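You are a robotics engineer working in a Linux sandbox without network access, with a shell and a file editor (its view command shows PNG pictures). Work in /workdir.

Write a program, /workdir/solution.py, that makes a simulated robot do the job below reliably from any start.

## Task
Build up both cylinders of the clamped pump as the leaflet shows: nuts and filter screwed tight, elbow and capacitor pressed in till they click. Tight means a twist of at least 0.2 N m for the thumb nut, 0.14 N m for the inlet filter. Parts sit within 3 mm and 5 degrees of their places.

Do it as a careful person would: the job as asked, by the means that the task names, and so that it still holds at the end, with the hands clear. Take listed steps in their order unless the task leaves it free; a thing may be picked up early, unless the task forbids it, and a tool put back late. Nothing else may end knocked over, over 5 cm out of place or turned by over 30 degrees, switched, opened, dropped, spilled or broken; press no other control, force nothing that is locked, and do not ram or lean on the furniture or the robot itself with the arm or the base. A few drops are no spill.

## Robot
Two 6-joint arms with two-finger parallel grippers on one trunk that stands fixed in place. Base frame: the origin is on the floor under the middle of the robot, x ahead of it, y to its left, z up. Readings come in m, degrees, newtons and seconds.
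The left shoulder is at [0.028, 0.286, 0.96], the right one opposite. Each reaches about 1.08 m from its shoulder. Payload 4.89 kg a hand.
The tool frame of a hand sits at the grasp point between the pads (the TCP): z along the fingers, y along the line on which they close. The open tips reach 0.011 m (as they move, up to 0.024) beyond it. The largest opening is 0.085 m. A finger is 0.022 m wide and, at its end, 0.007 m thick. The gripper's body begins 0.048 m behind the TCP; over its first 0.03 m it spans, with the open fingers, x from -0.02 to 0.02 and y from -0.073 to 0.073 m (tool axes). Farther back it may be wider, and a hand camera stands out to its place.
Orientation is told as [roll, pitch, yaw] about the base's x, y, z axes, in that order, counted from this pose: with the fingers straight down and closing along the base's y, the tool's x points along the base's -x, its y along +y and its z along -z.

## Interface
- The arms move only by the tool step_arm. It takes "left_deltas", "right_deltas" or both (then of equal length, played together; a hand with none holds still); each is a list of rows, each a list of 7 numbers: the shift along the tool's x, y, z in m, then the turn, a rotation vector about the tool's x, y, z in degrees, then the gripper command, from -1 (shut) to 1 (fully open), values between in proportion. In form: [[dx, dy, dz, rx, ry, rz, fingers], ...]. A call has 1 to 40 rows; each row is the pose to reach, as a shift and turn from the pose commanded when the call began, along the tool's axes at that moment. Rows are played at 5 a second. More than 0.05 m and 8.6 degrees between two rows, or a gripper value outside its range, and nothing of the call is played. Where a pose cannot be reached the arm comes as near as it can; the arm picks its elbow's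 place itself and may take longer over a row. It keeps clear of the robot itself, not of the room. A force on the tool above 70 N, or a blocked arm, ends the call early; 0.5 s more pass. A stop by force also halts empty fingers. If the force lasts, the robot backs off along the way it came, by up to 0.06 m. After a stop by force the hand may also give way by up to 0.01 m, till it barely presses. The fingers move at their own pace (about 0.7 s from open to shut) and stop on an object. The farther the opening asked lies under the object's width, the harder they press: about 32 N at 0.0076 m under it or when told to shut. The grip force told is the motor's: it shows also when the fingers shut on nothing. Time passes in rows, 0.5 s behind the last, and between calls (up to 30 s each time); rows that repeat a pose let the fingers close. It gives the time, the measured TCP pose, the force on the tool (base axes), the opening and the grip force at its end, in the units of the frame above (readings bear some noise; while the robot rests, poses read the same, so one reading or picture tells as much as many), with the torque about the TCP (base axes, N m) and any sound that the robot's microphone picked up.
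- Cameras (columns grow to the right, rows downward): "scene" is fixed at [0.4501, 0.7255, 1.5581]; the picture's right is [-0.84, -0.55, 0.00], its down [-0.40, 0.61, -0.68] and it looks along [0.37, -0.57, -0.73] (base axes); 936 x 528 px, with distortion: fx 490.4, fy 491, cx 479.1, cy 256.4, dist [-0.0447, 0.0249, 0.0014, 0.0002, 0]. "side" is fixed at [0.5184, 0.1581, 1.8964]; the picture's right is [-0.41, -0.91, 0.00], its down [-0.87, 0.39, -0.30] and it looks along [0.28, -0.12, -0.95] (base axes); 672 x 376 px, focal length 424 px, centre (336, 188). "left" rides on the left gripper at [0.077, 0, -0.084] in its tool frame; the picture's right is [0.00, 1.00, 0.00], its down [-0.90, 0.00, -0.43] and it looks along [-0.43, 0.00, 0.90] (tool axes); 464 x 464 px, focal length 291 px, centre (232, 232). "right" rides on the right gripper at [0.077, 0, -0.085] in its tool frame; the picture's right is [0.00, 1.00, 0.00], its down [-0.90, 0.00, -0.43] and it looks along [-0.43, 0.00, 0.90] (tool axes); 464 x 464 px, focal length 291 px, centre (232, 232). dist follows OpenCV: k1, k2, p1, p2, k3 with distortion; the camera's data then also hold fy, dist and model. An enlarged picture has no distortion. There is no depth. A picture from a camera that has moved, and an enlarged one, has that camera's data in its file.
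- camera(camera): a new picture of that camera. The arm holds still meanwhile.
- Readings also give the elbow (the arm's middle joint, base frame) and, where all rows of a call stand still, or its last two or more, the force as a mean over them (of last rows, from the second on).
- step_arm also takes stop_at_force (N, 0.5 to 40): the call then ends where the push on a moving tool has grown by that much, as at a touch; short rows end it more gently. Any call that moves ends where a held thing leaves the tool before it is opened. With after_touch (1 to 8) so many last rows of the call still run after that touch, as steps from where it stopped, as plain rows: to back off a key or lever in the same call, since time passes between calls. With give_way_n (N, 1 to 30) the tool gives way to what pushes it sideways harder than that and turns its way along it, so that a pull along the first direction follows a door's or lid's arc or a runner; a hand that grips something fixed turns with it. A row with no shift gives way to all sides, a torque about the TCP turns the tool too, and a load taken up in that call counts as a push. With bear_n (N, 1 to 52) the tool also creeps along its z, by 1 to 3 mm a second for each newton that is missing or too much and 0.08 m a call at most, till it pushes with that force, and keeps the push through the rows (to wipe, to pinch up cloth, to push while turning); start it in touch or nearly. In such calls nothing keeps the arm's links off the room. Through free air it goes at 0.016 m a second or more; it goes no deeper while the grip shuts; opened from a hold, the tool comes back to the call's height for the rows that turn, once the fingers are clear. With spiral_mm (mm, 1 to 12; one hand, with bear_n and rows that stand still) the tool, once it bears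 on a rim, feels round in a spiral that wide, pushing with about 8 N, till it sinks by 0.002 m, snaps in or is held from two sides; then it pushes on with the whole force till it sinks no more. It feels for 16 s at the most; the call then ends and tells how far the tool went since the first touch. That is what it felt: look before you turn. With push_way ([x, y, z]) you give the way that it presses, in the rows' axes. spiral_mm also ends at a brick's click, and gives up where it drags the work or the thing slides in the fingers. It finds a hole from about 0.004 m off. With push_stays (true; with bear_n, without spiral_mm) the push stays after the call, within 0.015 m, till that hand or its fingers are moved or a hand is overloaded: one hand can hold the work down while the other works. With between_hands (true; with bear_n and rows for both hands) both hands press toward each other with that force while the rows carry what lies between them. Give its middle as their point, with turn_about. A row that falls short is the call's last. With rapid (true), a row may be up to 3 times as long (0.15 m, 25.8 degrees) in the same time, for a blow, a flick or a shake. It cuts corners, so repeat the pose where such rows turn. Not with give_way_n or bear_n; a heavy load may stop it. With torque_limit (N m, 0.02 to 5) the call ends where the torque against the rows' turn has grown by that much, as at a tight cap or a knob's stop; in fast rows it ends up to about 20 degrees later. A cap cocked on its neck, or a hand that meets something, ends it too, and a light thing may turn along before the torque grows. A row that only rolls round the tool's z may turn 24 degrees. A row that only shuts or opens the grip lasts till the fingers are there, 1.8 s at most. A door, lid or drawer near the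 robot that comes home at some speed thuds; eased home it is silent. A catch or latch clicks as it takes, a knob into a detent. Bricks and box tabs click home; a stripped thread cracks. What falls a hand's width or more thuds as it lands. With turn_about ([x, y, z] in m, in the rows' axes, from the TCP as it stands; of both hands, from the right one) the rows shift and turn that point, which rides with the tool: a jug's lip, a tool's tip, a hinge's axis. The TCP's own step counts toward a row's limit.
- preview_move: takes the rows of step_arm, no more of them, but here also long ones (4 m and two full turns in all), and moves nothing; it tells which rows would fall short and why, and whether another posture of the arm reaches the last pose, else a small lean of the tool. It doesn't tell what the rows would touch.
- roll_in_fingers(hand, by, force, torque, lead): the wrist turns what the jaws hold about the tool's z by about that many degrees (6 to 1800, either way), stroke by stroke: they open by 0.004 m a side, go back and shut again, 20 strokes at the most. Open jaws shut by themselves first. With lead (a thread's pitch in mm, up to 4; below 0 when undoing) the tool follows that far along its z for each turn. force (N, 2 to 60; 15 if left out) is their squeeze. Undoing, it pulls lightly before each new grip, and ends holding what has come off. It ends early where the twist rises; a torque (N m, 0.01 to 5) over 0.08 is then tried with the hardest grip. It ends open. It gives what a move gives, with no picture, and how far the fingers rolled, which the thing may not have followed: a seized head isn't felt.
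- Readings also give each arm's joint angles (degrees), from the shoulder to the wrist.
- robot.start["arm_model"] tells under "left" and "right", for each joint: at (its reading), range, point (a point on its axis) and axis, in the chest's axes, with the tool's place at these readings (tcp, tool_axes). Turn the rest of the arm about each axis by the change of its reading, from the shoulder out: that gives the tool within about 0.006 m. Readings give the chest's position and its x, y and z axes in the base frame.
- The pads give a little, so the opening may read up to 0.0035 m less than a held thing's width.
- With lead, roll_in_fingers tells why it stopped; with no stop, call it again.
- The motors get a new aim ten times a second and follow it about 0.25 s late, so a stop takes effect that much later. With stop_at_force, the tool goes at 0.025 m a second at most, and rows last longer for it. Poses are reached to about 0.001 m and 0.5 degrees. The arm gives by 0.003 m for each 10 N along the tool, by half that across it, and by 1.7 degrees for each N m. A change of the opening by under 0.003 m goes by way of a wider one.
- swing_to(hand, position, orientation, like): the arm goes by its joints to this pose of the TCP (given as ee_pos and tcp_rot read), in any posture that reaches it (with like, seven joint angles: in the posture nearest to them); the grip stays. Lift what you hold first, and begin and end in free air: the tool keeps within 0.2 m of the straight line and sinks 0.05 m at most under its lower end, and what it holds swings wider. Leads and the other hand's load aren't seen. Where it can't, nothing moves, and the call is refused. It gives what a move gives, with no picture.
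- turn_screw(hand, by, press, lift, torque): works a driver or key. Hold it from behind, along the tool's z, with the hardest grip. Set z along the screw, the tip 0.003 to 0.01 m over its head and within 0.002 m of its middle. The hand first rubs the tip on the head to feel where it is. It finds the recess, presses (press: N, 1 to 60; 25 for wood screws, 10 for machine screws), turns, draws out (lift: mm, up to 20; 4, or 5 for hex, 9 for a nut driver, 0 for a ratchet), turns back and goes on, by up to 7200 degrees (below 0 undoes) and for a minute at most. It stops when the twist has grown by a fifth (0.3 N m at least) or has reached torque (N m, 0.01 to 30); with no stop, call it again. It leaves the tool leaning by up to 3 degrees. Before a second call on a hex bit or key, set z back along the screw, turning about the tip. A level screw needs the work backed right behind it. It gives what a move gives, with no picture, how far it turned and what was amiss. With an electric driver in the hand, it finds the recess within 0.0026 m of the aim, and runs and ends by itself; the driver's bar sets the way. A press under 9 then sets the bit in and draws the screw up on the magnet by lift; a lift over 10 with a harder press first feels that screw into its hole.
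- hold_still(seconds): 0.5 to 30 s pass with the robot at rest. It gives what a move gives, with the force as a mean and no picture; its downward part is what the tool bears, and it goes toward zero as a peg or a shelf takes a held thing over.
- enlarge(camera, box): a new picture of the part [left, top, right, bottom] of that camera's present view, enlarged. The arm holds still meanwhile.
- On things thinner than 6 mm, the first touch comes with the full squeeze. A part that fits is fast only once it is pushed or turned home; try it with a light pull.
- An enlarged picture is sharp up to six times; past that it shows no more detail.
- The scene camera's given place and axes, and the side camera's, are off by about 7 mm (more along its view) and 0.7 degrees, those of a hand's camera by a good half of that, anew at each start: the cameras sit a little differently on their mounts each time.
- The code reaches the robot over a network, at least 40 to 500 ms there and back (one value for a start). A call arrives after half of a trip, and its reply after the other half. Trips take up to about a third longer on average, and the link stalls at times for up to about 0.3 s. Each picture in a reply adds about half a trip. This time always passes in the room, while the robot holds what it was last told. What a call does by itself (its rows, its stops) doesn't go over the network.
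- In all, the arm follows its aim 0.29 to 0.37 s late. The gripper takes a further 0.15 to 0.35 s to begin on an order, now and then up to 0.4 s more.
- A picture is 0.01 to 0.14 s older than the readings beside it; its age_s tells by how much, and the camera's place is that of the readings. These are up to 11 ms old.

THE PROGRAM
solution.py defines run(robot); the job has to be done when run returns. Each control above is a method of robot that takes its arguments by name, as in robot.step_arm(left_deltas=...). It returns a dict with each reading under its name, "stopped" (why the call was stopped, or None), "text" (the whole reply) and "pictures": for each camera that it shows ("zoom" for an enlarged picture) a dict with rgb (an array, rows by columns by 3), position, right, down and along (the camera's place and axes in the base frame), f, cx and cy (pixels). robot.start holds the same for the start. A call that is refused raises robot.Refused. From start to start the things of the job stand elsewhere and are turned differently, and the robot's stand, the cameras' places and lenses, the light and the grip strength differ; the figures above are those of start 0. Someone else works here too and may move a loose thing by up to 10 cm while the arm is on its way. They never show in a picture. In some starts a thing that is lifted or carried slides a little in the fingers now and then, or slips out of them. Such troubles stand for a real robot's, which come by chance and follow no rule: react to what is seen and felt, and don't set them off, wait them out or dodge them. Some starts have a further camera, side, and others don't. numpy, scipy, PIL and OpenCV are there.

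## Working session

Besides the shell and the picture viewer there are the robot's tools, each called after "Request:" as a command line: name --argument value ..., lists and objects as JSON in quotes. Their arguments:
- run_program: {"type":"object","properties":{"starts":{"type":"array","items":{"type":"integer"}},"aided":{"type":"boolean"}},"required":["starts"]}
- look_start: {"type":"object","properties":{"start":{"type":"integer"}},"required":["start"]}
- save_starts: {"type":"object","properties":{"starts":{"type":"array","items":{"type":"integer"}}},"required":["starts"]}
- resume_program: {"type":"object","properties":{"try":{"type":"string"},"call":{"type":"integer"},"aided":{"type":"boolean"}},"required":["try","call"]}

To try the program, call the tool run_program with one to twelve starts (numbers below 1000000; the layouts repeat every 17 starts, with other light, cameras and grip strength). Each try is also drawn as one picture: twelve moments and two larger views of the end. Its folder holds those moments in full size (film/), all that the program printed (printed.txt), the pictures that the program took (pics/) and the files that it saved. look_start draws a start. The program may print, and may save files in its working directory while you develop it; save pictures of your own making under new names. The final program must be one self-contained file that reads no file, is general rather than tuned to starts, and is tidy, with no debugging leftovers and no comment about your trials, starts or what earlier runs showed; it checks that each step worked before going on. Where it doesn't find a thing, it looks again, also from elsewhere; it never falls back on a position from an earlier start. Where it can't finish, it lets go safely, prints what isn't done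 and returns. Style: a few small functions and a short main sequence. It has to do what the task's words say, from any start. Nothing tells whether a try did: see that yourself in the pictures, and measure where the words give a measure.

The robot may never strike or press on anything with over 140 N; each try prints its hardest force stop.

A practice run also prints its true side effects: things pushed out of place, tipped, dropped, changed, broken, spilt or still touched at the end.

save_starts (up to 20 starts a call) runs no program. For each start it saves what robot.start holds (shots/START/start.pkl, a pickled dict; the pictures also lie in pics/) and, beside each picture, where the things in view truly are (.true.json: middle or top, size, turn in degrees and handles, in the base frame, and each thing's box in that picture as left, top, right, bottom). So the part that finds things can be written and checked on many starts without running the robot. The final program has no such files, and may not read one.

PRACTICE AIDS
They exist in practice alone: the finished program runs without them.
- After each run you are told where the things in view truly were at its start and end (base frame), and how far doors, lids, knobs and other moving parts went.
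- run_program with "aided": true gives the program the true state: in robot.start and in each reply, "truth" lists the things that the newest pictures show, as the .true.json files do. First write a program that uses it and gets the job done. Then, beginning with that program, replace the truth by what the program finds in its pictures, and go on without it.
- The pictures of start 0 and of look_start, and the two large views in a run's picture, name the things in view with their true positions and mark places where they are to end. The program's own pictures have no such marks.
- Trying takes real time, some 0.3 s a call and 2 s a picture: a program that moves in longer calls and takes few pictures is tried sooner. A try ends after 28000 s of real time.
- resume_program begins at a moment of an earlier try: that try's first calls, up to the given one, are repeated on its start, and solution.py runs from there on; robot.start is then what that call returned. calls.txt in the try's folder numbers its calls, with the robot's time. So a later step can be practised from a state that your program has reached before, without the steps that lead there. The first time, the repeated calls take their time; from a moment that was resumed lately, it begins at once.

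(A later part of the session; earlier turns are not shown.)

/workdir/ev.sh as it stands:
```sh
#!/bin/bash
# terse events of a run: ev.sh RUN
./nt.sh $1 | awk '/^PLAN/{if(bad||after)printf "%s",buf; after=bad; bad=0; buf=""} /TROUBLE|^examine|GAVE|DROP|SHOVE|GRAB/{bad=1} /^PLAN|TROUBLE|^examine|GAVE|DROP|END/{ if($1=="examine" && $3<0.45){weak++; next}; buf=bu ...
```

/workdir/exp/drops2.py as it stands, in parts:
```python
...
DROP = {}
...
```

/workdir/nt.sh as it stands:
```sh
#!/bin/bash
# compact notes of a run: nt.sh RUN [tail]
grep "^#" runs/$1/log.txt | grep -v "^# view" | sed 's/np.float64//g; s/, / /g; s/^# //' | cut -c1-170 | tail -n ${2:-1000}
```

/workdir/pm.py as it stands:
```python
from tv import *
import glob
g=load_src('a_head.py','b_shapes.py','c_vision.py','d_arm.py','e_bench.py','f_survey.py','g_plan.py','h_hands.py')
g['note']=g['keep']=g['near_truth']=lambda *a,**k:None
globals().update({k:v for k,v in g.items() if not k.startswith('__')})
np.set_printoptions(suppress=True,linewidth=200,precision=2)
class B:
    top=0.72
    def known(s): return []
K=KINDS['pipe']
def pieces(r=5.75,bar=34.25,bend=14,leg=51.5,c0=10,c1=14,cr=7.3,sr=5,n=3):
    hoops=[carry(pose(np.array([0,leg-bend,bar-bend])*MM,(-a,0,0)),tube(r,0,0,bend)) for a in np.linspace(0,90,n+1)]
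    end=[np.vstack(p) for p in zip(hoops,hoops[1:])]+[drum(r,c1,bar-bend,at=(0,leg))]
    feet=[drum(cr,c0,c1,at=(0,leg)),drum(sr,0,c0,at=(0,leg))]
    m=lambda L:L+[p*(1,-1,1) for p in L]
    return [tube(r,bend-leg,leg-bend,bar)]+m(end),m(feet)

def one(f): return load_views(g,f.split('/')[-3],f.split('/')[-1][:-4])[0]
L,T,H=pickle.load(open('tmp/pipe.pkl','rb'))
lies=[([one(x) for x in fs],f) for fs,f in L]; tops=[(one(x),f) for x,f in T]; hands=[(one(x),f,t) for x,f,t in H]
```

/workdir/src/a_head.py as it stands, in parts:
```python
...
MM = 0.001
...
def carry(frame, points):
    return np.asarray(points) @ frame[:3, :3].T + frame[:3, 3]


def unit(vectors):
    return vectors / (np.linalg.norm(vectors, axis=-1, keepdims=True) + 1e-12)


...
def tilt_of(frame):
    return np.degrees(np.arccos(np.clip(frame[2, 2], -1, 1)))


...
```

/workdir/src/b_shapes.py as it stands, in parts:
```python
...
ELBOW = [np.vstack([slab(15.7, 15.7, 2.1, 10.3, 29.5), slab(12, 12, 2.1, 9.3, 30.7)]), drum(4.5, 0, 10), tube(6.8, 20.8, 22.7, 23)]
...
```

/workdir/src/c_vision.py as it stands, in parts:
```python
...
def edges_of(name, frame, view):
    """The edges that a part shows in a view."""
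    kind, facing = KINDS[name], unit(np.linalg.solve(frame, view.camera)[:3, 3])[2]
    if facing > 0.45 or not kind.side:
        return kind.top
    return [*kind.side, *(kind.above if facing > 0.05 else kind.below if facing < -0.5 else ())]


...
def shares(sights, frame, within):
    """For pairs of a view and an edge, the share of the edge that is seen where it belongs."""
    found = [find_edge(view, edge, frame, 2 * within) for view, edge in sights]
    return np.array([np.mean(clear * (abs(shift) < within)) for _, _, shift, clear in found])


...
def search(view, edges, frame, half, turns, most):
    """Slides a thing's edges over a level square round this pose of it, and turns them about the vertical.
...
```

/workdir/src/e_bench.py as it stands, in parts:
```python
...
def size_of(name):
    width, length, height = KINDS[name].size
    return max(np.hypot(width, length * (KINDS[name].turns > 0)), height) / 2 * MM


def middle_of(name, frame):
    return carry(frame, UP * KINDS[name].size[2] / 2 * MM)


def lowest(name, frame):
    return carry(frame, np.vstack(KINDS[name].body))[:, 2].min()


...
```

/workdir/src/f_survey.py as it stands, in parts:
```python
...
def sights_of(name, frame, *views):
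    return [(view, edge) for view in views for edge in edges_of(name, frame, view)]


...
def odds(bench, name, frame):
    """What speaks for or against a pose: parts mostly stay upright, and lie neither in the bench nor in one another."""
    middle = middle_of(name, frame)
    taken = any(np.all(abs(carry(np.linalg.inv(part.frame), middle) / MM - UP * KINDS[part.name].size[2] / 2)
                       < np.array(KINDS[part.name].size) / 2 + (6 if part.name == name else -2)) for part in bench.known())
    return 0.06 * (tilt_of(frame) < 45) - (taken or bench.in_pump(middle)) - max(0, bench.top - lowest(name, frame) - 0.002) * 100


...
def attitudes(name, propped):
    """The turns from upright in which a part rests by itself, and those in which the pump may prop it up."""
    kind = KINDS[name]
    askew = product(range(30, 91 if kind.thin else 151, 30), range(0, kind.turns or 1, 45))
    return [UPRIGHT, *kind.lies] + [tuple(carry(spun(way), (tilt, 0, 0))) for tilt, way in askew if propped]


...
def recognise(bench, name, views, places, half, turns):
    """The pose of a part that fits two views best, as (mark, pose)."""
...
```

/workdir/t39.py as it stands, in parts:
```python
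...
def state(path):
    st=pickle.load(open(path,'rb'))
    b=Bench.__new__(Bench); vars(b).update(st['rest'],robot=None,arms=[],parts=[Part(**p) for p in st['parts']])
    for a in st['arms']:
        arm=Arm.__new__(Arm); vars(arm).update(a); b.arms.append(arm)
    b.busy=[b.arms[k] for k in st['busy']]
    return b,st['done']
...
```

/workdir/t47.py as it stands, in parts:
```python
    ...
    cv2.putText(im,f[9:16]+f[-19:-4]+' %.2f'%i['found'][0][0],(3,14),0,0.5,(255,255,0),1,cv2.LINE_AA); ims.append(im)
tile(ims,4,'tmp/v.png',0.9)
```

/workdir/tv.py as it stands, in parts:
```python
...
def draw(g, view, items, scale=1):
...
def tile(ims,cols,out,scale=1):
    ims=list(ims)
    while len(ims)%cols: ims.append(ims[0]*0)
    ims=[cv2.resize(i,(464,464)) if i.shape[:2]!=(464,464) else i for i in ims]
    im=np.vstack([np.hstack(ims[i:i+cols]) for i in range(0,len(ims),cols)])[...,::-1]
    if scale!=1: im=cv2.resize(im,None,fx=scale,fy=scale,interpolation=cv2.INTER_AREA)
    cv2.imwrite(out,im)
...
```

```bash
cd /workdir && cat > t50.py <<'EOF'
from t39 import *
b,d=state(glob.glob('runs/031_start55/state_68_*')[0])
ims=[]
for name,k in (('elbow',231),('elbow',234),('filter',336),('filter',339)):
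    b.parts=[p for p in b.parts if p.name!=name]
    vs=[one(glob.glob(f'runs/031_start55/views/{j:03d}_*')[0]) for j in (k,k+1)]; f=vs[0].info['frame']; mid=middle_of(name,f)
    for dense in (False,True):
        t=time.time()
        m,fr=recognise(b,name,vs,[np.r_[mid[:2],max(lowest(name,f)+r,b.top)] for r in (-0.008,0.008)],size_of(name)+0.035,attitudes(name,dense))
        print(name,k,dense,round(m,2),round(tilt_of(fr)),lowest(name,fr)-b.top,[shares(sights_of(name,fr,v),fr,0.6*MM).round(2) for v in vs],odds(b,name,fr),round(time.time()-t,1))
    ims+=[draw(g,v,[('',edges_of(name,fr,v),fr)]) for v in vs]
tile(ims,4,'tmp/v.png',0.9)
EOF
OMP_NUM_THREADS=1 python t50.py
```

```text
elbow 231 False 0.28 0 -4.376375439818503e-08 [array([0.25, 0.43]), array([0.15, 0.17])] 0.06 11.0
elbow 231 True 0.51 51 -0.0017989548666637045 [array([0.84, 0.67]), array([0.98, 0.55])] 0.0 63.6
elbow 234 False 0.31 0 -4.368492045880856e-08 [array([0.12, 0.15]), array([0.53, 0.25])] 0.06 10.1
elbow 234 True 0.54 51 -0.0016630953101400836 [array([0.93, 0.66]), array([0.96, 0.55])] 0.0 57.6
filter 336 False 0.57 90 2.973293655728071e-08 [array([0.69, 0.52]), array([0.88, 0.46])] 0.0 8.1
filter 336 True 0.57 90 2.973293655728071e-08 [array([0.69, 0.52]), array([0.88, 0.46])] 0.0 12.9
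filter 339 False 0.59 90 2.897111650579376e-08 [array([0.75, 0.39]), array([1.  , 0.58])] 0.0 6.8
filter 339 True 0.59 90 2.897111650579376e-08 [array([0.75, 0.39]), array([1.  , 0.58])] 0.0 12.3
```

View /workdir/tmp/v.png

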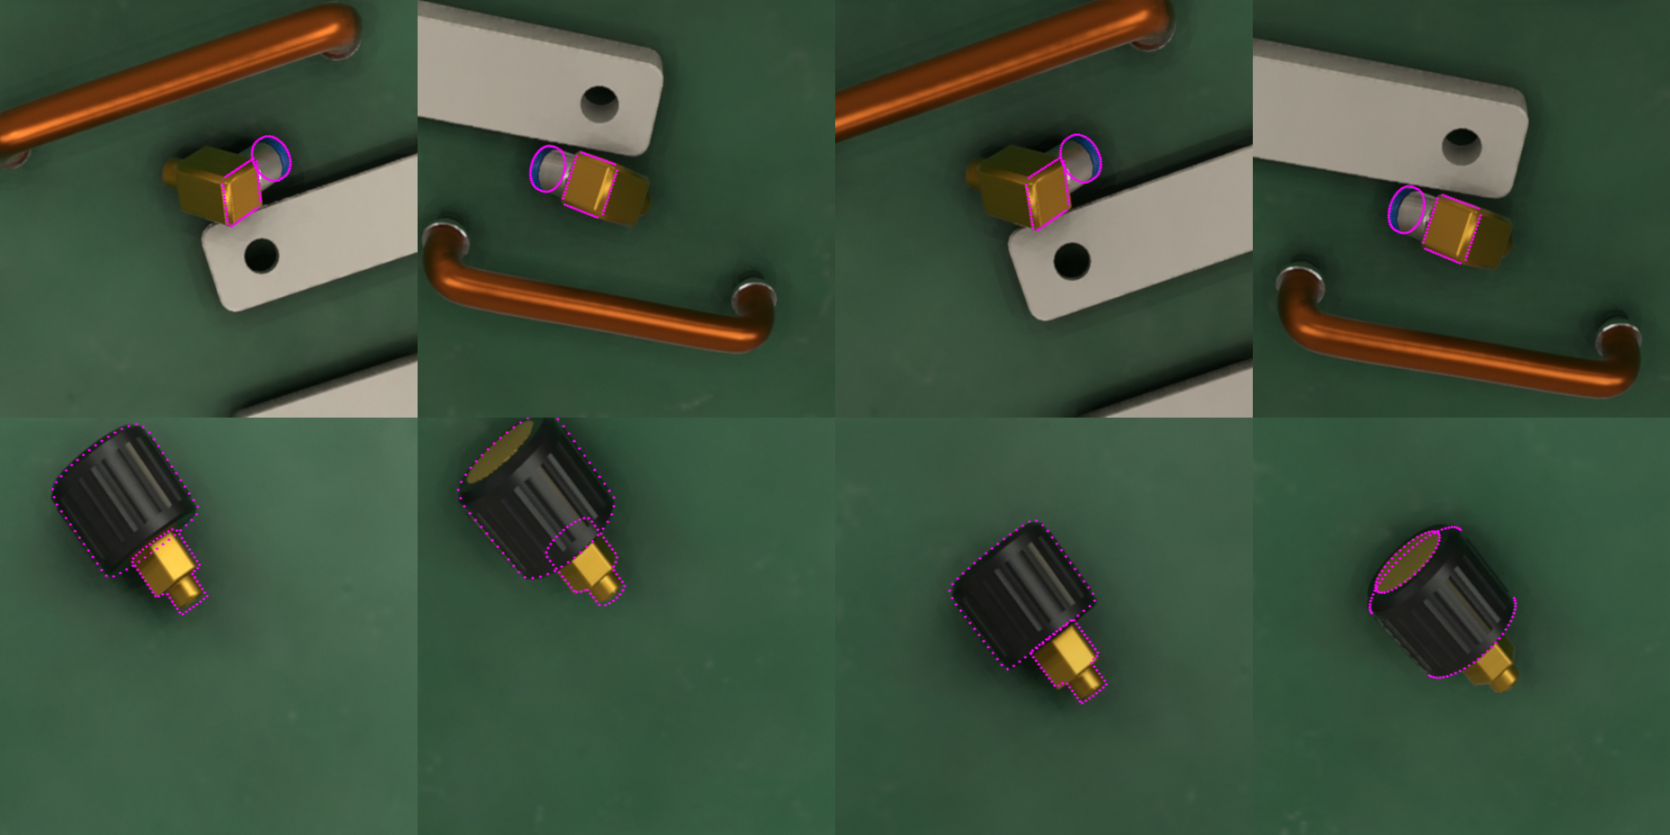

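```bash
cd /workdir && grep -h "^# examine" runs/02[6-9]*/log.txt runs/03*/log.txt | python -c "
import sys,re,collections
T=collections.defaultdict(list)
for l in sys.stdin:
    m=re.match(r'# examine ([a-z ]+) (-?[\d.]+)',l); name,mark=m[1],float(m[2])
    t=re.search(r'TRUE \[(.*?)\] t(\d+)',l); tl=re.search(r'tilt ([\d.]+)',l)
    k='?' if not t else 'T' if max(abs(int(x)) for x in t[1].split(','))<=4 and abs(float(t[2])-float(tl[1]))<15 else 'F'
    T[name,k].append(round(mark,2))
for k in sorted(T): 
    v=sorted(T[k]); print(k,len(v),[x for x in v if (x>0.4 if k[1]!='T' else x<0.8) and x<0.85])
"; ./ev.sh 031_start53 | cut -c1-200 | tail -12
```

```text
('capacitor', '?') 43 [0.41, 0.42, 0.42, 0.43, 0.45, 0.56, 0.63, 0.67, 0.69, 0.7, 0.71, 0.72, 0.79, 0.81]
('elbow', '?') 85 [0.41, 0.41, 0.61, 0.66, 0.71, 0.74, 0.75, 0.75, 0.75, 0.76, 0.77, 0.77, 0.77, 0.79, 0.8, 0.81, 0.84]
('filter', '?') 46 [0.5, 0.57, 0.59, 0.7]
('gasket', 'F') 12 [0.43]
('gasket', 'T') 31 [0.4, 0.6, 0.61, 0.61, 0.62, 0.62, 0.62, 0.63, 0.66, 0.67, 0.67, 0.69, 0.7, 0.79]
('inlet head', 'F') 25 [0.41, 0.41, 0.42, 0.43, 0.43, 0.47, 0.49, 0.67, 0.76, 0.84]
('inlet head', 'T') 6 []
('keeper', 'F') 33 [0.42, 0.44, 0.47, 0.47, 0.48, 0.5, 0.5, 0.52, 0.54, 0.78, 0.79]
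('keeper', 'T') 13 [0.74, 0.79]
('nut', 'F') 17 [0.41]
('nut', 'T') 10 []
('outlet head', 'F') 16 [0.41, 0.41, 0.41, 0.42, 0.44, 0.48, 0.51, 0.51, 0.51, 0.58]
('outlet head', 'T') 13 [0.52, 0.6, 0.61, 0.61, 0.69, 0.7, 0.75, 0.76, 0.78]
('pipe', 'F') 21 []
('pipe', 'T') 7 [0.5, 0.66, 0.7, 0.77]
('plate', 'F') 240 [0.41, 0.41, 0.41, 0.41, 0.41, 0.41, 0.41, 0.42, 0.42, 0.42, 0.42, 0.42, 0.42, 0.42, 0.42, 0.42, 0.42, 0.42, 0.42, 0.43, 0.43, 0.43, 0.43, 0.43, 0.43, 0.43, 0.43, 0.43, 0.43, 0.43, 0.43, 0.44, 0.44, 0.44, 0.44, 0.44, 0.44, 0.44, 0.44, 0.44, 0.44, 0.45, 0.45, 0.45, 0.45, 0.45, 0.45, 0.45, 0.45, 0.45, 0.46, 0.46, 0.46, 0.46, 0.46, 0.46, 0.46, 0.47, 0.47, 0.47, 0.48, 0.48, 0.48, 0.48, 0.48, 0.48, 0.48, 0.48, 0.49, 0.49, 0.5, 0.5, 0.5, 0.51, 0.51, 0.51, 0.51, 0.51, 0.52, 0.52, 0.53, 0.53, 0.53, 0.53, 0.55, 0.68, 0.75, 0.75, 0.83]
('plate', 'T') 23 [0.48, 0.68, 0.72, 0.74, 0.74, 0.74, 0.76, 0.77, 0.77]
('reed', 'F') 17 [0.58]
('reed', 'T') 14 []
('sleeve', '?') 4 []
('sleeve', 'F') 146 [0.41, 0.42, 0.42, 0.42, 0.42, 0.42, 0.42, 0.43, 0.43, 0.43, 0.43, 0.44, 0.44, 0.44, 0.44, 0.45, 0.45, 0.45, 0.46, 0.46, 0.46, 0.46, 0.47, 0.47, 0.47, 0.47, 0.48, 0.48, 0.51, 0.53, 0.54, 0.55, 0.55]
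('sleeve', 'T') 9 [0.5, 0.62]
PLAN plate right 0.6 seat lean 0 0 [0.658 -0.579 0.72] tilt 0 0 778.5
TROUBLE the right arm did not arrive (stopped in row 10 (right hand): the held thing left the tool; the commanded pose is now
(2 weak) examine plate 0.532 [0.753 -0.250 0.842] tilt 89.999 low 0.079 TRUE [-57 335 -109] t163
(4 weak) examine plate 0.527 [0.761 -0.251 0.840] tilt 90.000 low 0.077 TRUE [-65 335 -106] t163
(1 weak) examine plate 0.452 [0.912 -0.170 0.769] tilt 81.911 low 0.012 TRUE [-215 258 -37] t163
(4 weak) examine plate 0.457 [1.043 -0.104 0.778] tilt 90.000 low 0.015 TRUE [-347 188 -44] t163
(5 weak) examine plate 0.454 [1.057 -0.128 0.786] tilt 61.080 low 0.028 TRUE [-360 212 -57] t163
(31 weak) examine plate 0.496 [0.835 -0.224 0.749] tilt 120.0 low 0.0 TRUE [-138 308 -10] t163
(3 weak) examine plate 0.484 [0.846 -0.246 0.757] tilt 90.0 low 0.009 TRUE [-131 331 -23] t163
(3 weak) examine plate 0.488 [0.693 -0.182 0.748] tilt 89.999 low 0.0 TRUE [3 267 -14] t163
(2 weak) GAVE UP the plate was not found
END 3 1906.8 3022.2
```

```bash
cd /workdir && grep -n -E "^# (PLAN|TROUBLE)" runs/031_start53/log.txt | tail -5; n=$(grep -n "^# PLAN plate" runs/031_start53/log.txt | tail -1 | cut -d: -f1); sed -n "$n,+60p" runs/031_start53/log.txt | cut -c1-330 | grep -v -E "enlarge" | head -60
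```

```text
431:# PLAN sleeve right 0.6 seat lean 0 0 [0.616, -0.411, 0.72] tilt 0 0 448.0
490:# PLAN plate right 0.3 seat lean 0 0 [0.637, -0.035, 0.72] tilt 0 0 498.7
521:# TROUBLE the fingers have no hold on the plate
632:# PLAN plate right 0.6 seat lean 0 0 [0.658, -0.579, 0.72] tilt 0 0 778.5
660:# TROUBLE the right arm did not arrive (stopped in row 10 (right hand): the held thing left the tool; the commanded pose is now the measured one)
# PLAN plate right 0.6 seat lean 0 0 [0.658, -0.579, 0.72] tilt 0 0 778.5
[266] step_arm {'right_deltas': '21 rows, last [0.1906, 0.309, -0.202, 12.1291, 10.6163, 126.2667, 0.5059]'}
    clock: 794.2 | ee_pos: [0.6826, -0.3556, 1.0204] | tcp_rot: [6.7, 2.7, 10.3] | wrist_force: [-0.5, -0.9, -0.4] | torque: [-0.03, 0.0, -0.01] | finger_gap: 0.0649 | grasp_force: 0.1 | joint angles: [-8.6, 19.9, 0.0, 83.4, 98.6, 84.5, -19.0] | right joints allow a turn about the tool's z of: [190.0, -150.0]
[267] step_arm {'right_deltas': '15 rows, last [0.0544, -0.236, 0.1645, 4.1473, -6.4979, 70.5297, 0.5059]'}
    clock: 798.0 | ee_pos: [0.6588, -0.5796, 0.8323] | tcp_rot: [0.3, 0.0, -60.5] | wrist_force: [0.2, -0.1, 0.4] | torque: [-0.01, 0.04, 0.01] | finger_gap: 0.0649 | grasp_force: 0.0 | joint angles: [-27.5, 29.3, 0.0, 101.6, 131.1, 89.8, 33.0] | right joints allow a turn about the tool's z of: [140.0, -200.0]
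# find plate (np.float64(0.93), [1.0, 0.1, 0.1], np.float64(0.0)) (np.float64(0.18), [-21.7, 41.3, 0.0], np.float64(-1.2))
# view 92 spot plate
[269] step_arm {'right_deltas': '8 rows, last [-0.0002, 0.0007, 0.0725, 0.15, -0.0001, 0.0469, 0.5059]'}
    clock: 800.9 | ee_pos: [0.6589, -0.5795, 0.7601] | tcp_rot: [-0.1, 0.0, -60.8] | wrist_force: [0.0, -0.2, -0.7] | torque: [0.0, -0.02, -0.02] | finger_gap: 0.0649 | grasp_force: 0.1 | joint angles: [-27.3, 36.4, 0.0, 103.4, 139.7, 90.1, 33.5] | right joints allow a turn about the tool's z of: [140.0, -200.0]
# view 93 near plate
# near [1.0, 1.0, 1.0]
[271] step_arm {'right_deltas': '7 rows, last [0.0003, 0.0007, 0.0181, -0.0, -0.0, 0.0, 0.5059]', 'stop_at_force': 5}
    clock: 803.4 | ee_pos: [0.6596, -0.5785, 0.7415] | tcp_rot: [-0.1, 0.0, -60.8] | wrist_force: [-0.2, 0.1, -0.1] | torque: [0.02, 0.0, 0.0] | finger_gap: 0.0649 | grasp_force: 0.1 | joint angles: [-27.2, 38.5, 0.0, 103.5, 141.9, 90.1, 33.6] | right joints allow a turn about the tool's z of: [140.0, -200.0]
[272] step_arm {'right_deltas': '1 rows, last [-0.0, 0.0, 0.0, -0.0, -0.0, 0.0, 0.5059]'}
    clock: 804.5 | ee_pos: [0.6596, -0.5785, 0.7414] | tcp_rot: [-0.1, 0.0, -60.8] | wrist_force: [0.4, -1.0, 0.6] | mean force: [0.14, -0.12, 0.02] | torque: [0.01, 0.02, -0.01] | finger_gap: 0.0649 | grasp_force: 0.1 | joint angles: [-27.2, 38.5, 0.0, 103.5, 142.0, 90.1, 33.6] | right joints allow a turn about the tool's z of:
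[273] step_arm {'right_deltas': '1 rows, last [0.0, 0.0, -0.0, 0.0, 0.0, 0.0, -1.0]'}
    clock: 806.6 | ee_pos: [0.6595, -0.5785, 0.7415] | tcp_rot: [-0.2, 0.0, -60.8] | wrist_force: [-0.5, -0.9, 0.5] | mean force: [-0.14, -0.03, 0.4] | torque: [-0.03, 0.02, 0.0] | finger_gap: 0.056 | grasp_force: 27.9 | joint angles: [-27.2, 38.5, 0.0, 103.5, 141.8, 90.1, 33.6] | right joints allow a turn about the tool's z of:
[274] step_arm {'right_deltas': '8 rows, last [0.0, -0.0, -0.043, -0.0, -0.0, 0.0, -1.0]', 'stop_at_force': 12}
    clock: 811.2 | ee_pos: [0.6593, -0.5771, 0.7845] | tcp_rot: [-0.2, 0.0, -60.8] | wrist_force: [0.0, 0.0, -1.3] | torque: [0.02, 0.0, -0.06] | finger_gap: 0.056 | grasp_force: 28.0 | joint angles: [-27.1, 33.9, 0.0, 102.9, 136.7, 90.1, 33.7] | right joints allow a turn about the tool's z of: [140.0, -200.0]
# view 94 hand plate
# in hand plate 0.9493 [-0.4, 0.2, -0.0, -0.2, -0.0, 0.1] TRUE [0, 0, 1] t0
[276] step_arm {'right_deltas': '21 rows, last [0.1461, 0.1604, -0.1686, -0.0571, -0.0556, -31.6784, -1.0]'}
    clock: 818.7 | ee_pos: [0.7286, -0.3715, 0.9533] | tcp_rot: [0.0, -0.2, -29.2] | wrist_force: [-0.4, 0.1, -1.0] | torque: [-0.02, 0.01, -0.01] | finger_gap: 0.056 | grasp_force: 27.5 | joint angles: [-7.4, 26.8, 0.0, 84.8, 111.8, 90.1, 21.8] | right joints allow a turn about the tool's z of: [150.0, -190.0]
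[277] step_arm {'right_deltas': '10 rows, last [0.0371, 0.1934, -0.0003, -0.0556, -0.0101, -28.9385, -1.0]'}
    clock: 821.5 | ee_pos: [0.7864, -0.1972, 0.9534] | tcp_rot: [-0.2, 0.0, -1.9] | wrist_force: [-0.6, 0.0, 0.2] | torque: [0.02, -0.01, 0.0] | finger_gap: 0.012 | grasp_force: 2.0 | joint angles: [6.9, 39.0, 0.0, 65.0, 103.9, 90.2, 8.9] | right joints allow a turn about the tool's z of: [160.0, -180.0] | stopped in row 10 (rig
# TROUBLE the right arm did not arrive (stopped in row 10 (right hand): the held thing left the tool; the commanded pose is now the measured one)
[278] camera {'camera': 'scene'}
    taken
# view 95 trouble
[279] step_arm {'right_deltas': '4 rows, last [-0.0, 0.0, -0.0, -0.0, 0.0, 0.0, -1.0]'}
    clock: 823.5 | ee_pos: [0.7857, -0.198, 0.9533] | tcp_rot: [-0.3, 0.1, -1.9] | wrist_force: [0.3, 0.4, 0.0] | mean force: [0.07, -0.1, -0.03] | torque: [-0.02, 0.02, 0.0] | finger_gap: 0.0001 | grasp_force: 23.0 | joint angles: [7.0, 39.0, 0.0, 64.9, 103.8, 90.3, 8.9] | right joints allow a turn about the tool's z of: [160.0
[280] step_arm {'right_deltas': '4 rows, last [-0.0, 0.0, -0.0, -0.0, 0.0, 0.0, -1.0]'}
    clock: 825.2 | ee_pos: [0.7857, -0.198, 0.9533] | tcp_rot: [-0.3, 0.1, -1.9] | wrist_force: [-0.6, -0.4, -0.5] | mean force: [0.02, -0.24, -0.03] | torque: [0.0, 0.02, -0.01] | finger_gap: 0.0001 | grasp_force: 22.1 | joint angles: [7.0, 39.0, 0.0, 64.9, 103.8, 90.3, 8.9] | right joints allow a turn about the tool's z of: [1
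[281] step_arm {'right_deltas': '1 rows, last [-0.0, 0.0, -0.0, -0.0, 0.0, 0.0, 0.5059]'}
    clock: 827.0 | ee_pos: [0.7857, -0.198, 0.9533] | tcp_rot: [-0.3, 0.1, -1.9] | wrist_force: [-0.9, 0.1, 0.5] | mean force: [0.19, -0.05, 0.2] | torque: [0.01, -0.01, 0.02] | finger_gap: 0.0641 | grasp_force: 0.0 | joint angles: [7.0, 39.0, 0.0, 64.9, 103.8, 90.3, 8.9] | right joints allow a turn about the tool's z of: [160.0
[282] step_arm {'right_deltas': '5 rows, last [-0.0, -0.0, -0.035, -0.0, -0.0, 0.0, 0.5059]'}
    clock: 828.9 | ee_pos: [0.7863, -0.198, 0.9877] | tcp_rot: [-0.3, 0.1, -1.9] | wrist_force: [-0.4, -0.1, 0.0] | torque: [0.0, -0.01, 0.01] | finger_gap: 0.0641 | grasp_force: 0.0 | joint angles: [6.9, 38.0, 0.0, 61.6, 99.5, 90.3, 8.8] | right joints allow a turn about the tool's z of: [160.0, -180.0]
[283] step_arm {'right_deltas': '2 rows, last [-0.0, -0.0002, -0.055, -0.0, 0.0, 0.0, 0.5059]'}
    clock: 830.1 | ee_pos: [0.7853, -0.1985, 1.0435] | tcp_rot: [-0.3, 0.1, -1.9] | wrist_force: [0.0, -0.8, -0.3] | torque: [0.0, 0.01, 0.01] | finger_gap: 0.0641 | grasp_force: 0.1 | joint angles: [6.9, 36.9, 0.0, 55.1, 92.0, 90.3, 8.8] | right joints allow a turn about the tool's z of: [160.0, -180.0]
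# view 96 done plate
# done TRUE [-80, 282, 5] t163
# still [0.15, 0.24, 0.03] [0.9, -0.2, 0.0, -0.0, 0.0, -0.0]
[285] step_arm {'right_deltas': '15 rows, last [-0.0076, -0.0565, 0.1551, -7.1732, 8.7133, 80.8471, 0.5059]'}
    clock: 834.5 | ee_pos: [0.7906, -0.2543, 0.8871] | tcp_rot: [-0.1, 10.4, -83.2] | wrist_force: [-0.8, 0.0, 0.6] | torque: [0.0, -0.01, 0.01] | finger_gap: 0.0641 | grasp_force: 0.1 | joint angles: [-0.9, 40.3, 0.0, 73.2, 112.0, 79.7, 82.1] | right joints allow a turn about the tool's z of: [90.0, -250.0]
# view 97 done plate
# still [0.06, 0.06, 0.08] [-1.5, -0.9, 0.0, 0.0, -0.0, 0.4]
[287] step_arm {'right_deltas': '21 rows, last [0.0686, 0.0575, -0.0085, 17.7875, -0.5123, -98.5134, 0.5059]'}
    clock: 839.9 | ee_pos: [0.8401, -0.1837, 0.9095] | tcp_rot: [-0.3, 10.5, 16.9] | wrist_force: [0.1, 0.2, -0.1] | torque: [0.03, -0.02, -0.03] | finger_gap: 0.0641 | grasp_force: 0.1 | joint angles: [7.9, 57.6, 0.0, 35.7, 83.0, 91.9, -8.8] | right joints allow a turn about the tool's z of: [180.0, -160.0]
# view 98 examine plate
[289] step_arm {'right_deltas': '21 rows, last [0.1716, 0.0575, -0.082, 41.836, -22.9695, -88.7736, 0.5059]'}
    clock: 845.4 | ee_pos: [0.676, -0.1724, 1.0197] | tcp_rot: [-30.9, 12.4, 108.1] | wrist_force: [0.3, 1.0, -1.0] | torque: [-0.02, 0.01, 0.01] | finger_gap: 0.0641 | grasp_force: 0.1 | joint angles: [13.2, 14.7, 0.0, 106.3, 153.2, 98.0, -100.6] | right joints allow a turn about the tool's z of: [270.0, -70.0]
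[290] step_arm {'right_deltas': '4 rows, last [-0.0299, 0.0696, 0.1166, -0.0369, -0.0235, -0.0431, 0.5059]'}
    clock: 847.0 | ee_pos: [0.6755, -0.1722, 0.8806] | tcp_rot: [-31.0, 12.4, 108.1] | wrist_force: [-0.2, 0.6, 0.3] | torque: [0.0, 0.03, 0.02] | finger_gap: 0.0641 | grasp_force: 0.0 | joint angles: [13.3, 27.8, 0.0, 113.5, 173.5, 98.0, -100.6] | right joints allow a turn about the tool's z of: [270.0, -70.0]
# view 99 examine plate
```

```bash
cd /workdir && cat > st1.py <<'EOF'
import glob,re
for f in sorted(glob.glob('runs/029*/log.txt')+glob.glob('runs/03*/log.txt')):
    seq=[];g=None;looks=0
    def flush(end):
        global seq,looks
        if seq and any(x[0] for x in seq):
            k=max(range(len(seq)),key=lambda k:seq[k][1])
            print(f[5:16],name,'n',len(seq),'looks',looks,'best: #%d guess %s ex %.2f look %d %s'%(k,seq[k][0],seq[k][1],seq[k][2],seq[k][3]),'| false g>.5:',sum(1 for j,x in enumerate(seq) if j!=k and x[0] and x[0]>0.5),end)
        seq=[];looks=0
    for l in open(f):
        if not l.startswith('#'): continue
        if l.startswith('# guess'): g=round(float(re.match(r'# guess [a-z ]+ (-?[\d.]+)',l)[1]),2)
        elif l.startswith('# view') and 'track' in l: looks+=1
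        elif l.startswith('# examine'):
            m=re.match(r'# examine ([a-z ]+) (-?[\d.]+)',l); name=m[1]; t=re.search(r'TRUE.*',l); seq.append((g,float(m[2]),looks,t[0] if t else '')); g=None
        elif l.startswith(('# PLAN','# GAVE','# END','# DROP')): flush('GAVE' if 'GAVE' in l else ''); g=None
EOF
python st1.py
```

```text
029_start25 gasket n 2 looks 23 best: #0 guess None ex 0.22 look 0 TRUE [105, 96, 41] t117 | false g>.5: 0 GAVE
029_start25 inlet head n 6 looks 3 best: #5 guess 0.78 ex 0.90 look 3 TRUE [0, 0, 0] t173 | false g>.5: 3 
029_start25 outlet head n 9 looks 5 best: #4 guess 0.68 ex 0.61 look 3 TRUE [0, 0, 1] t166 | false g>.5: 5 
029_start25 outlet head n 2 looks 1 best: #0 guess None ex 0.78 look 0 TRUE [0, 0, 0] t90 | false g>.5: 0 
029_start25 outlet head n 7 looks 5 best: #0 guess None ex 0.61 look 0 TRUE [0, 0, 0] t0 | false g>.5: 5 
029_start25 nut n 2 looks 1 best: #1 guess 0.95 ex 1.12 look 1 TRUE [0, 0, 0] t0 | false g>.5: 0 
029_start25 nut n 2 looks 1 best: #1 guess 0.89 ex 0.90 look 1 TRUE [-218, -165, 1] t0 | false g>.5: 0 
029_start25 elbow n 2 looks 1 best: #1 guess 0.77 ex 0.85 look 1  | false g>.5: 0 
029_start25 elbow n 2 looks 1 best: #1 guess 0.75 ex 0.77 look 1  | false g>.5: 0 
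029_start25 pipe n 2 looks 1 best: #1 guess 0.77 ex 0.80 look 1 TRUE [0, 0, -1] t94 | false g>.5: 0 
029_start26 capacitor n 3 looks 2 best: #1 guess 0.44 ex 0.70 look 1  | false g>.5: 1 
029_start26 plate n 2 looks 2 best: #1 guess 0.58 ex 0.76 look 2 TRUE [0, 0, 0] t150 | false g>.5: 0 
029_start26 plate n 11 looks 6 best: #10 guess 0.63 ex 0.75 look 6 TRUE [-86, -292, 151] t0 | false g>.5: 6 
029_start26 plate n 21 looks 18 best: #20 guess 0.82 ex 0.68 look 18 TRUE [-121, 390, 95] t117 | false g>.5: 8 
029_start26 plate n 28 looks 23 best: #6 guess 0.5 ex 0.46 look 11 TRUE [54, 32, 65] t117 | false g>.5: 13 GAVE
029_start30 plate n 12 looks 9 best: #11 guess 0.69 ex 0.77 look 9 TRUE [0, 0, 2] t160 | false g>.5: 7 
029_start30 plate n 2 looks 1 best: #1 guess 0.72 ex 0.85 look 1 TRUE [0, 0, 0] t160 | false g>.5: 0 
029_start31 capacitor n 15 looks 23 best: #6 guess 0.63 ex 0.56 look 5  | false g>.5: 5 GAVE
029_start31 sleeve n 14 looks 7 best: #13 guess 0.91 ex 1.08 look 7 TRUE [-1, 0, 0] t0 | false g>.5: 9 
029_start31 sleeve n 16 looks 11 best: #15 guess 0.91 ex 1.07 look 11 TRUE [0, 0, 0] t180 | false g>.5: 10 
029_start31 plate n 18 looks 11 best: #17 guess 0.84 ex 0.83 look 11 TRUE [-100, 440, 153] t0 | false g>.5: 14 
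029_start31 plate n 27 looks 20 best: #26 guess 0.78 ex 0.75 look 20 TRUE [-85, -303, 152] t0 | false g>.5: 16 
029_start31 plate n 31 looks 23 best: #18 guess 0.59 ex 0.51 look 15 TRUE [90, 69, 109] t0 | false g>.5: 16 GAVE
030_start40 keeper n 2 looks 1 best: #1 guess 0.92 ex 0.94 look 1 TRUE [0, 0, -2] t180 | false g>.5: 0 
030_start46 elbow n 2 looks 1 best: #1 guess 0.78 ex 0.75 look 1  | false g>.5: 0 
030_start46 elbow n 2 looks 1 best: #0 guess None ex 0.76 look 0  | false g>.5: 1 
031_start51 sleeve n 19 looks 10 best: #18 guess 0.69 ex 1.01 look 10 TRUE [0, 0, 0] t90 | false g>.5: 13 
031_start51 reed n 3 looks 2 best: #2 guess 0.74 ex 1.05 look 2 TRUE [0, 0, 1] t180 | false g>.5: 0 
031_start51 keeper n 6 looks 3 best: #5 guess 0.85 ex 0.81 look 3 TRUE [-1, 0, 0] t0 | false g>.5: 3 
031_start51 gasket n 7 looks 33 best: #5 guess 0.43 ex 0.43 look 29 TRUE [0, -3, -7] t1 | false g>.5: 1 GAVE
031_start51 inlet head n 14 looks 6 best: #13 guess 0.39 ex 0.67 look 6 TRUE [-45, 382, 12] t91 | false g>.5: 5 GAVE
031_start52 capacitor n 2 looks 1 best: #1 guess 0.69 ex 0.81 look 1  | false g>.5: 0 
031_start52 reed n 2 looks 1 best: #1 guess 0.71 ex 1.01 look 1 TRUE [0, 0, 1] t0 | false g>.5: 0 
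031_start52 reed n 2 looks 1 best: #1 guess 0.73 ex 1.02 look 1 TRUE [0, 0, 1] t0 | false g>.5: 0 
031_start52 reed n 2 looks 1 best: #1 guess 0.72 ex 0.96 look 1 TRUE [-1, 0, 0] t0 | false g>.5: 0 
031_start52 reed n 2 looks 1 best: #1 guess 0.73 ex 1.02 look 1 TRUE [0, 0, 1] t0 | false g>.5: 0 
031_start52 reed n 2 looks 1 best: #1 guess 0.69 ex 1.02 look 1 TRUE [-1, 0, 1] t0 | false g>.5: 0 
031_start52 reed n 2 looks 1 best: #1 guess 0.71 ex 1.05 look 1 TRUE [0, 0, 0] t0 | false g>.5: 0 
031_start52 reed n 2 looks 1 best: #1 guess 0.71 ex 1.03 look 1 TRUE [0, 0, 1] t0 | false g>.5: 0 
031_start52 reed n 2 looks 1 best: #1 guess 0.72 ex 1.05 look 1 TRUE [0, 0, 0] t0 | false g>.5: 0 
031_start52 reed n 2 looks 1 best: #1 guess 0.71 ex 0.98 look 1 TRUE [-1, 0, 1] t0 | false g>.5: 0 
031_start52 reed n 2 looks 1 best: #1 guess 0.7 ex 1.04 look 1 TRUE [0, 0, 0] t0 | false g>.5: 0 
031_start52 reed n 2 looks 1 best: #1 guess 0.72 ex 0.92 look 1 TRUE [-1, 0, 1] t0 | false g>.5: 0 
031_start52 reed n 2 looks 1 best: #1 guess 0.73 ex 1.05 look 1 TRUE [0, 0, 0] t0 | false g>.5: 0 GAVE
031_start52 keeper n 7 looks 3 best: #6 guess 0.88 ex 0.79 look 3 TRUE [0, 0, 0] t180 | false g>.5: 5 
031_start52 keeper n 4 looks 2 best: #3 guess 0.9 ex 0.93 look 2 TRUE [0, -1, -2] t0 | false g>.5: 2 
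031_start52 gasket n 2 looks 3 best: #1 guess 0.69 ex 0.95 look 3 TRUE [1, 0, -1] t167 | false g>.5: 0 
031_start52 gasket n 2 looks 1 best: #1 guess 0.84 ex 0.81 look 1 TRUE [0, 0, 0] t2 | false g>.5: 0 
031_start52 gasket n 2 looks 1 best: #1 guess 0.84 ex 0.83 look 1 TRUE [0, -1, 0] t2 | false g>.5: 0 
031_start52 gasket n 2 looks 1 best: #1 guess 0.89 ex 0.82 look 1 TRUE [0, 0, -2] t2 | false g>.5: 0 
031_start52 gasket n 2 looks 1 best: #1 guess 0.9 ex 0.83 look 1 TRUE [0, 0, 0] t2 | false g>.5: 0 
031_start52 gasket n 2 looks 1 best: #1 guess 0.9 ex 0.85 look 1 TRUE [0, -1, -1] t2 | false g>.5: 0 
031_start52 gasket n 2 looks 1 best: #1 guess 0.92 ex 0.88 look 1 TRUE [0, 0, 0] t2 | false g>.5: 0 
031_start52 gasket n 2 looks 1 best: #1 guess 0.92 ex 0.91 look 1 TRUE [0, 0, 0] t1 | false g>.5: 0 
031_start52 gasket n 2 looks 1 best: #1 guess 0.93 ex 0.91 look 1 TRUE [0, 0, -1] t1 | false g>.5: 0 
031_start52 gasket n 2 looks 1 best: #1 guess 0.93 ex 0.99 look 1 TRUE [0, 0, -1] t1 | false g>.5: 0 
031_start52 gasket n 2 looks 1 best: #1 guess 0.92 ex 0.95 look 1 TRUE [0, 1, -1] t1 | false g>.5: 0 
031_start52 gasket n 2 looks 1 best: #1 guess 0.92 ex 0.91 look 1 TRUE [-1, 0, 0] t1 | false g>.5: 0 GAVE
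031_start53 capacitor n 7 looks 3 best: #6 guess 0.71 ex 0.69 look 3  | false g>.5: 2 
031_start53 sleeve n 2 looks 1 best: #1 guess 0.86 ex 0.93 look 1 TRUE [0, 0, 0] t0 | false g>.5: 0 
031_start53 plate n 7 looks 3 best: #6 guess 0.75 ex 0.80 look 3 TRUE [0, 0, 0] t163 | false g>.5: 4 
031_start53 plate n 63 looks 33 best: #2 guess 0.58 ex 0.53 look 2 TRUE [-57, 335, -109] t163 | false g>.5: 30 GAVE
031_start54 keeper n 12 looks 7 best: #11 guess 0.78 ex 0.87 look 7 TRUE [0, 0, -5] t90 | false g>.5: 5 
031_start54 nut n 4 looks 2 best: #3 guess 0.94 ex 0.96 look 2 TRUE [0, 0, -1] t2 | false g>.5: 1 
031_start55 capacitor n 2 looks 1 best: #1 guess 0.72 ex 0.79 look 1  | false g>.5: 0 
031_start55 sleeve n 2 looks 1 best: #1 guess 0.89 ex 1.10 look 1 TRUE [0, 0, 0] t0 | false g>.5: 0 
031_start55 plate n 6 looks 3 best: #5 guess 0.91 ex 0.81 look 3 TRUE [0, 0, 1] t160 | false g>.5: 4 
031_start55 plate n 2 looks 1 best: #1 guess 0.85 ex 0.74 look 1 TRUE [0, 0, -1] t160 | false g>.5: 0 
031_start55 nut n 4 looks 2 best: #3 guess 0.93 ex 0.99 look 2 TRUE [0, 1, 0] t15 | false g>.5: 0 
031_start55 elbow n 48 looks 33 best: #22 guess 0.42 ex 0.36 look 15  | false g>.5: 12 GAVE
031_start55 filter n 42 looks 33 best: #1 guess 0.59 ex 0.59 look 1  | false g>.5: 13 GAVE
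031_start58 gasket n 2 looks 1 best: #1 guess 0.85 ex 0.98 look 1 TRUE [0, 0, 0] t10 | false g>.5: 0 
031_start58 nut n 5 looks 2 best: #4 guess 0.94 ex 0.93 look 2 TRUE [0, 0, 0] t23 | false g>.5: 0 
031_start61 sleeve n 45 looks 33 best: #23 guess 0.64 ex 0.54 look 16 TRUE [-82, 480, 114] t0 | false g>.5: 21 GAVE
031_start67 plate n 7 looks 3 best: #6 guess 0.82 ex 0.74 look 3 TRUE [0, 0, 0] t160 | false g>.5: 4 
031_start67 keeper n 3 looks 2 best: #2 guess 0.76 ex 0.88 look 2 TRUE [0, 0, 0] t28 | false g>.5: 1 
031_start67 outlet head n 4 looks 3 best: #3 guess 0.71 ex 0.76 look 3 TRUE [0, 0, 0] t172 | false g>.5: 2 
031_start67 outlet head n 2 looks 1 best: #1 guess 0.54 ex 0.75 look 1 TRUE [0, 0, 0] t90 | false g>.5: 0 
031_start67 pipe n 22 looks 9 best: #21 guess 0.77 ex 0.84 look 9 TRUE [0, 0, 0] t94 | false g>.5: 2 
```

```bash
cd /workdir && cat > t51.py <<'EOF'
from t39 import *
b,d=state(glob.glob('runs/031_start55/state_68_*')[0])
name='elbow'
b.parts=[p for p in b.parts if p.name!=name]
vs=[one(glob.glob(f'runs/031_start55/views/{j:03d}_*')[0]) for j in (231,232)]; f=vs[0].info['frame']; mid=middle_of(name,f)
m,fr=recognise(b,name,vs,[np.r_[mid[:2],b.top]],size_of(name)+0.035,[(-45,0,0)])
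print(m,fr[2,:3],lowest(name,fr)-b.top,[round(carry(fr,p)[:,2].min()-b.top,4) for p in ELBOW])
P=np.vstack(ELBOW)/MM; H=ConvexHull(P); com=np.array([0,3.,19.5])
import collections
# basins by rolling
def settle(u):
    for _ in range(3000):
        h=(P-com)@u; k=np.argmin(h); c=P[k]-com; t=c-(c@u)*u
        u=unit(u+0.002*unit(t)*min(1,np.linalg.norm(t)))
    return u
rng=np.random.default_rng(0); C=collections.Counter(tuple(np.round(settle(unit(rng.normal(size=3))),1)+0) for _ in range(200))
print([(tuple(map(float,k)),v) for k,v in C.most_common(20)])
EOF
OMP_NUM_THREADS=1 python t51.py; grep -h "^# examine elbow" runs/0*/log.txt | awk '$4>0.55' | cut -c1-100
```

```text
0.48753567154208816 [-0.5  -0.67  0.55] -0.0010024181747357863 [np.float64(0.0037), np.float64(0.0028), np.float64(-0.001)]
[((-1.0, 0.0, 0.0), 69), ((1.0, 0.0, 0.0), 62), ((0.0, 0.0, -1.0), 34), ((0.0, 1.0, 0.0), 25), ((-0.6, 0.8, 0.0), 3), ((-0.5, 0.0, -0.8), 2), ((0.0, -1.0, 0.0), 2), ((0.0, -0.7, 0.7), 1), ((0.0, 0.0, 1.0), 1), ((0.5, 0.0, -0.8), 1)]
# examine elbow 0.7728 [0.9008, 0.0312, 0.7288] tilt 89.9999 low 0.001 
# examine elbow 0.7547 [0.6734, 0.0637, 0.728] tilt 90.0 low 0.0 
# examine elbow 0.7474 [0.6734, 0.0635, 0.728] tilt 90.0 low -0.0 
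# examine elbow 0.7704 [0.6937, -0.1887, 0.7279] tilt 90.0 low 0.0 
# examine elbow 0.8427 [0.79, -0.0807, 0.9051] tilt 0.0002 low 0.185 
# examine elbow 0.7081 [1.0184, 0.0123, 0.7509] tilt 179.9999 low -0.0 
# examine elbow 0.6612 [1.0183, 0.0123, 0.7509] tilt 179.9999 low -0.0 
# examine elbow 0.8535 [0.742, -0.3245, 0.7279] tilt 89.9998 low 0.0 
# examine elbow 0.6121 [0.5715, -0.4065, 0.7279] tilt 89.9999 low 0.0 
# examine elbow 0.7672 [0.5714, -0.4066, 0.7279] tilt 90.0 low -0.0 
# examine elbow 0.8148 [0.6546, -0.7336, 0.7277] tilt 90.0001 low -0.0 
# examine elbow 0.754 [1.0106, 0.0787, 0.7278] tilt 89.9999 low 0.0 
# examine elbow 0.8526 [0.6258, -0.3298, 0.7278] tilt 89.9998 low 0.0 
# examine elbow 0.7978 [0.6414, -0.3111, 0.7278] tilt 90.0 low 0.0 
# examine elbow 0.7617 [0.7765, -0.2405, 0.7278] tilt 90.0001 low -0.0 
# examine elbow 0.7376 [0.7762, -0.2406, 0.7278] tilt 90.0 low -0.0 
# examine elbow 0.7932 [0.6566, -0.731, 0.7278] tilt 90.0002 low -0.0 
```

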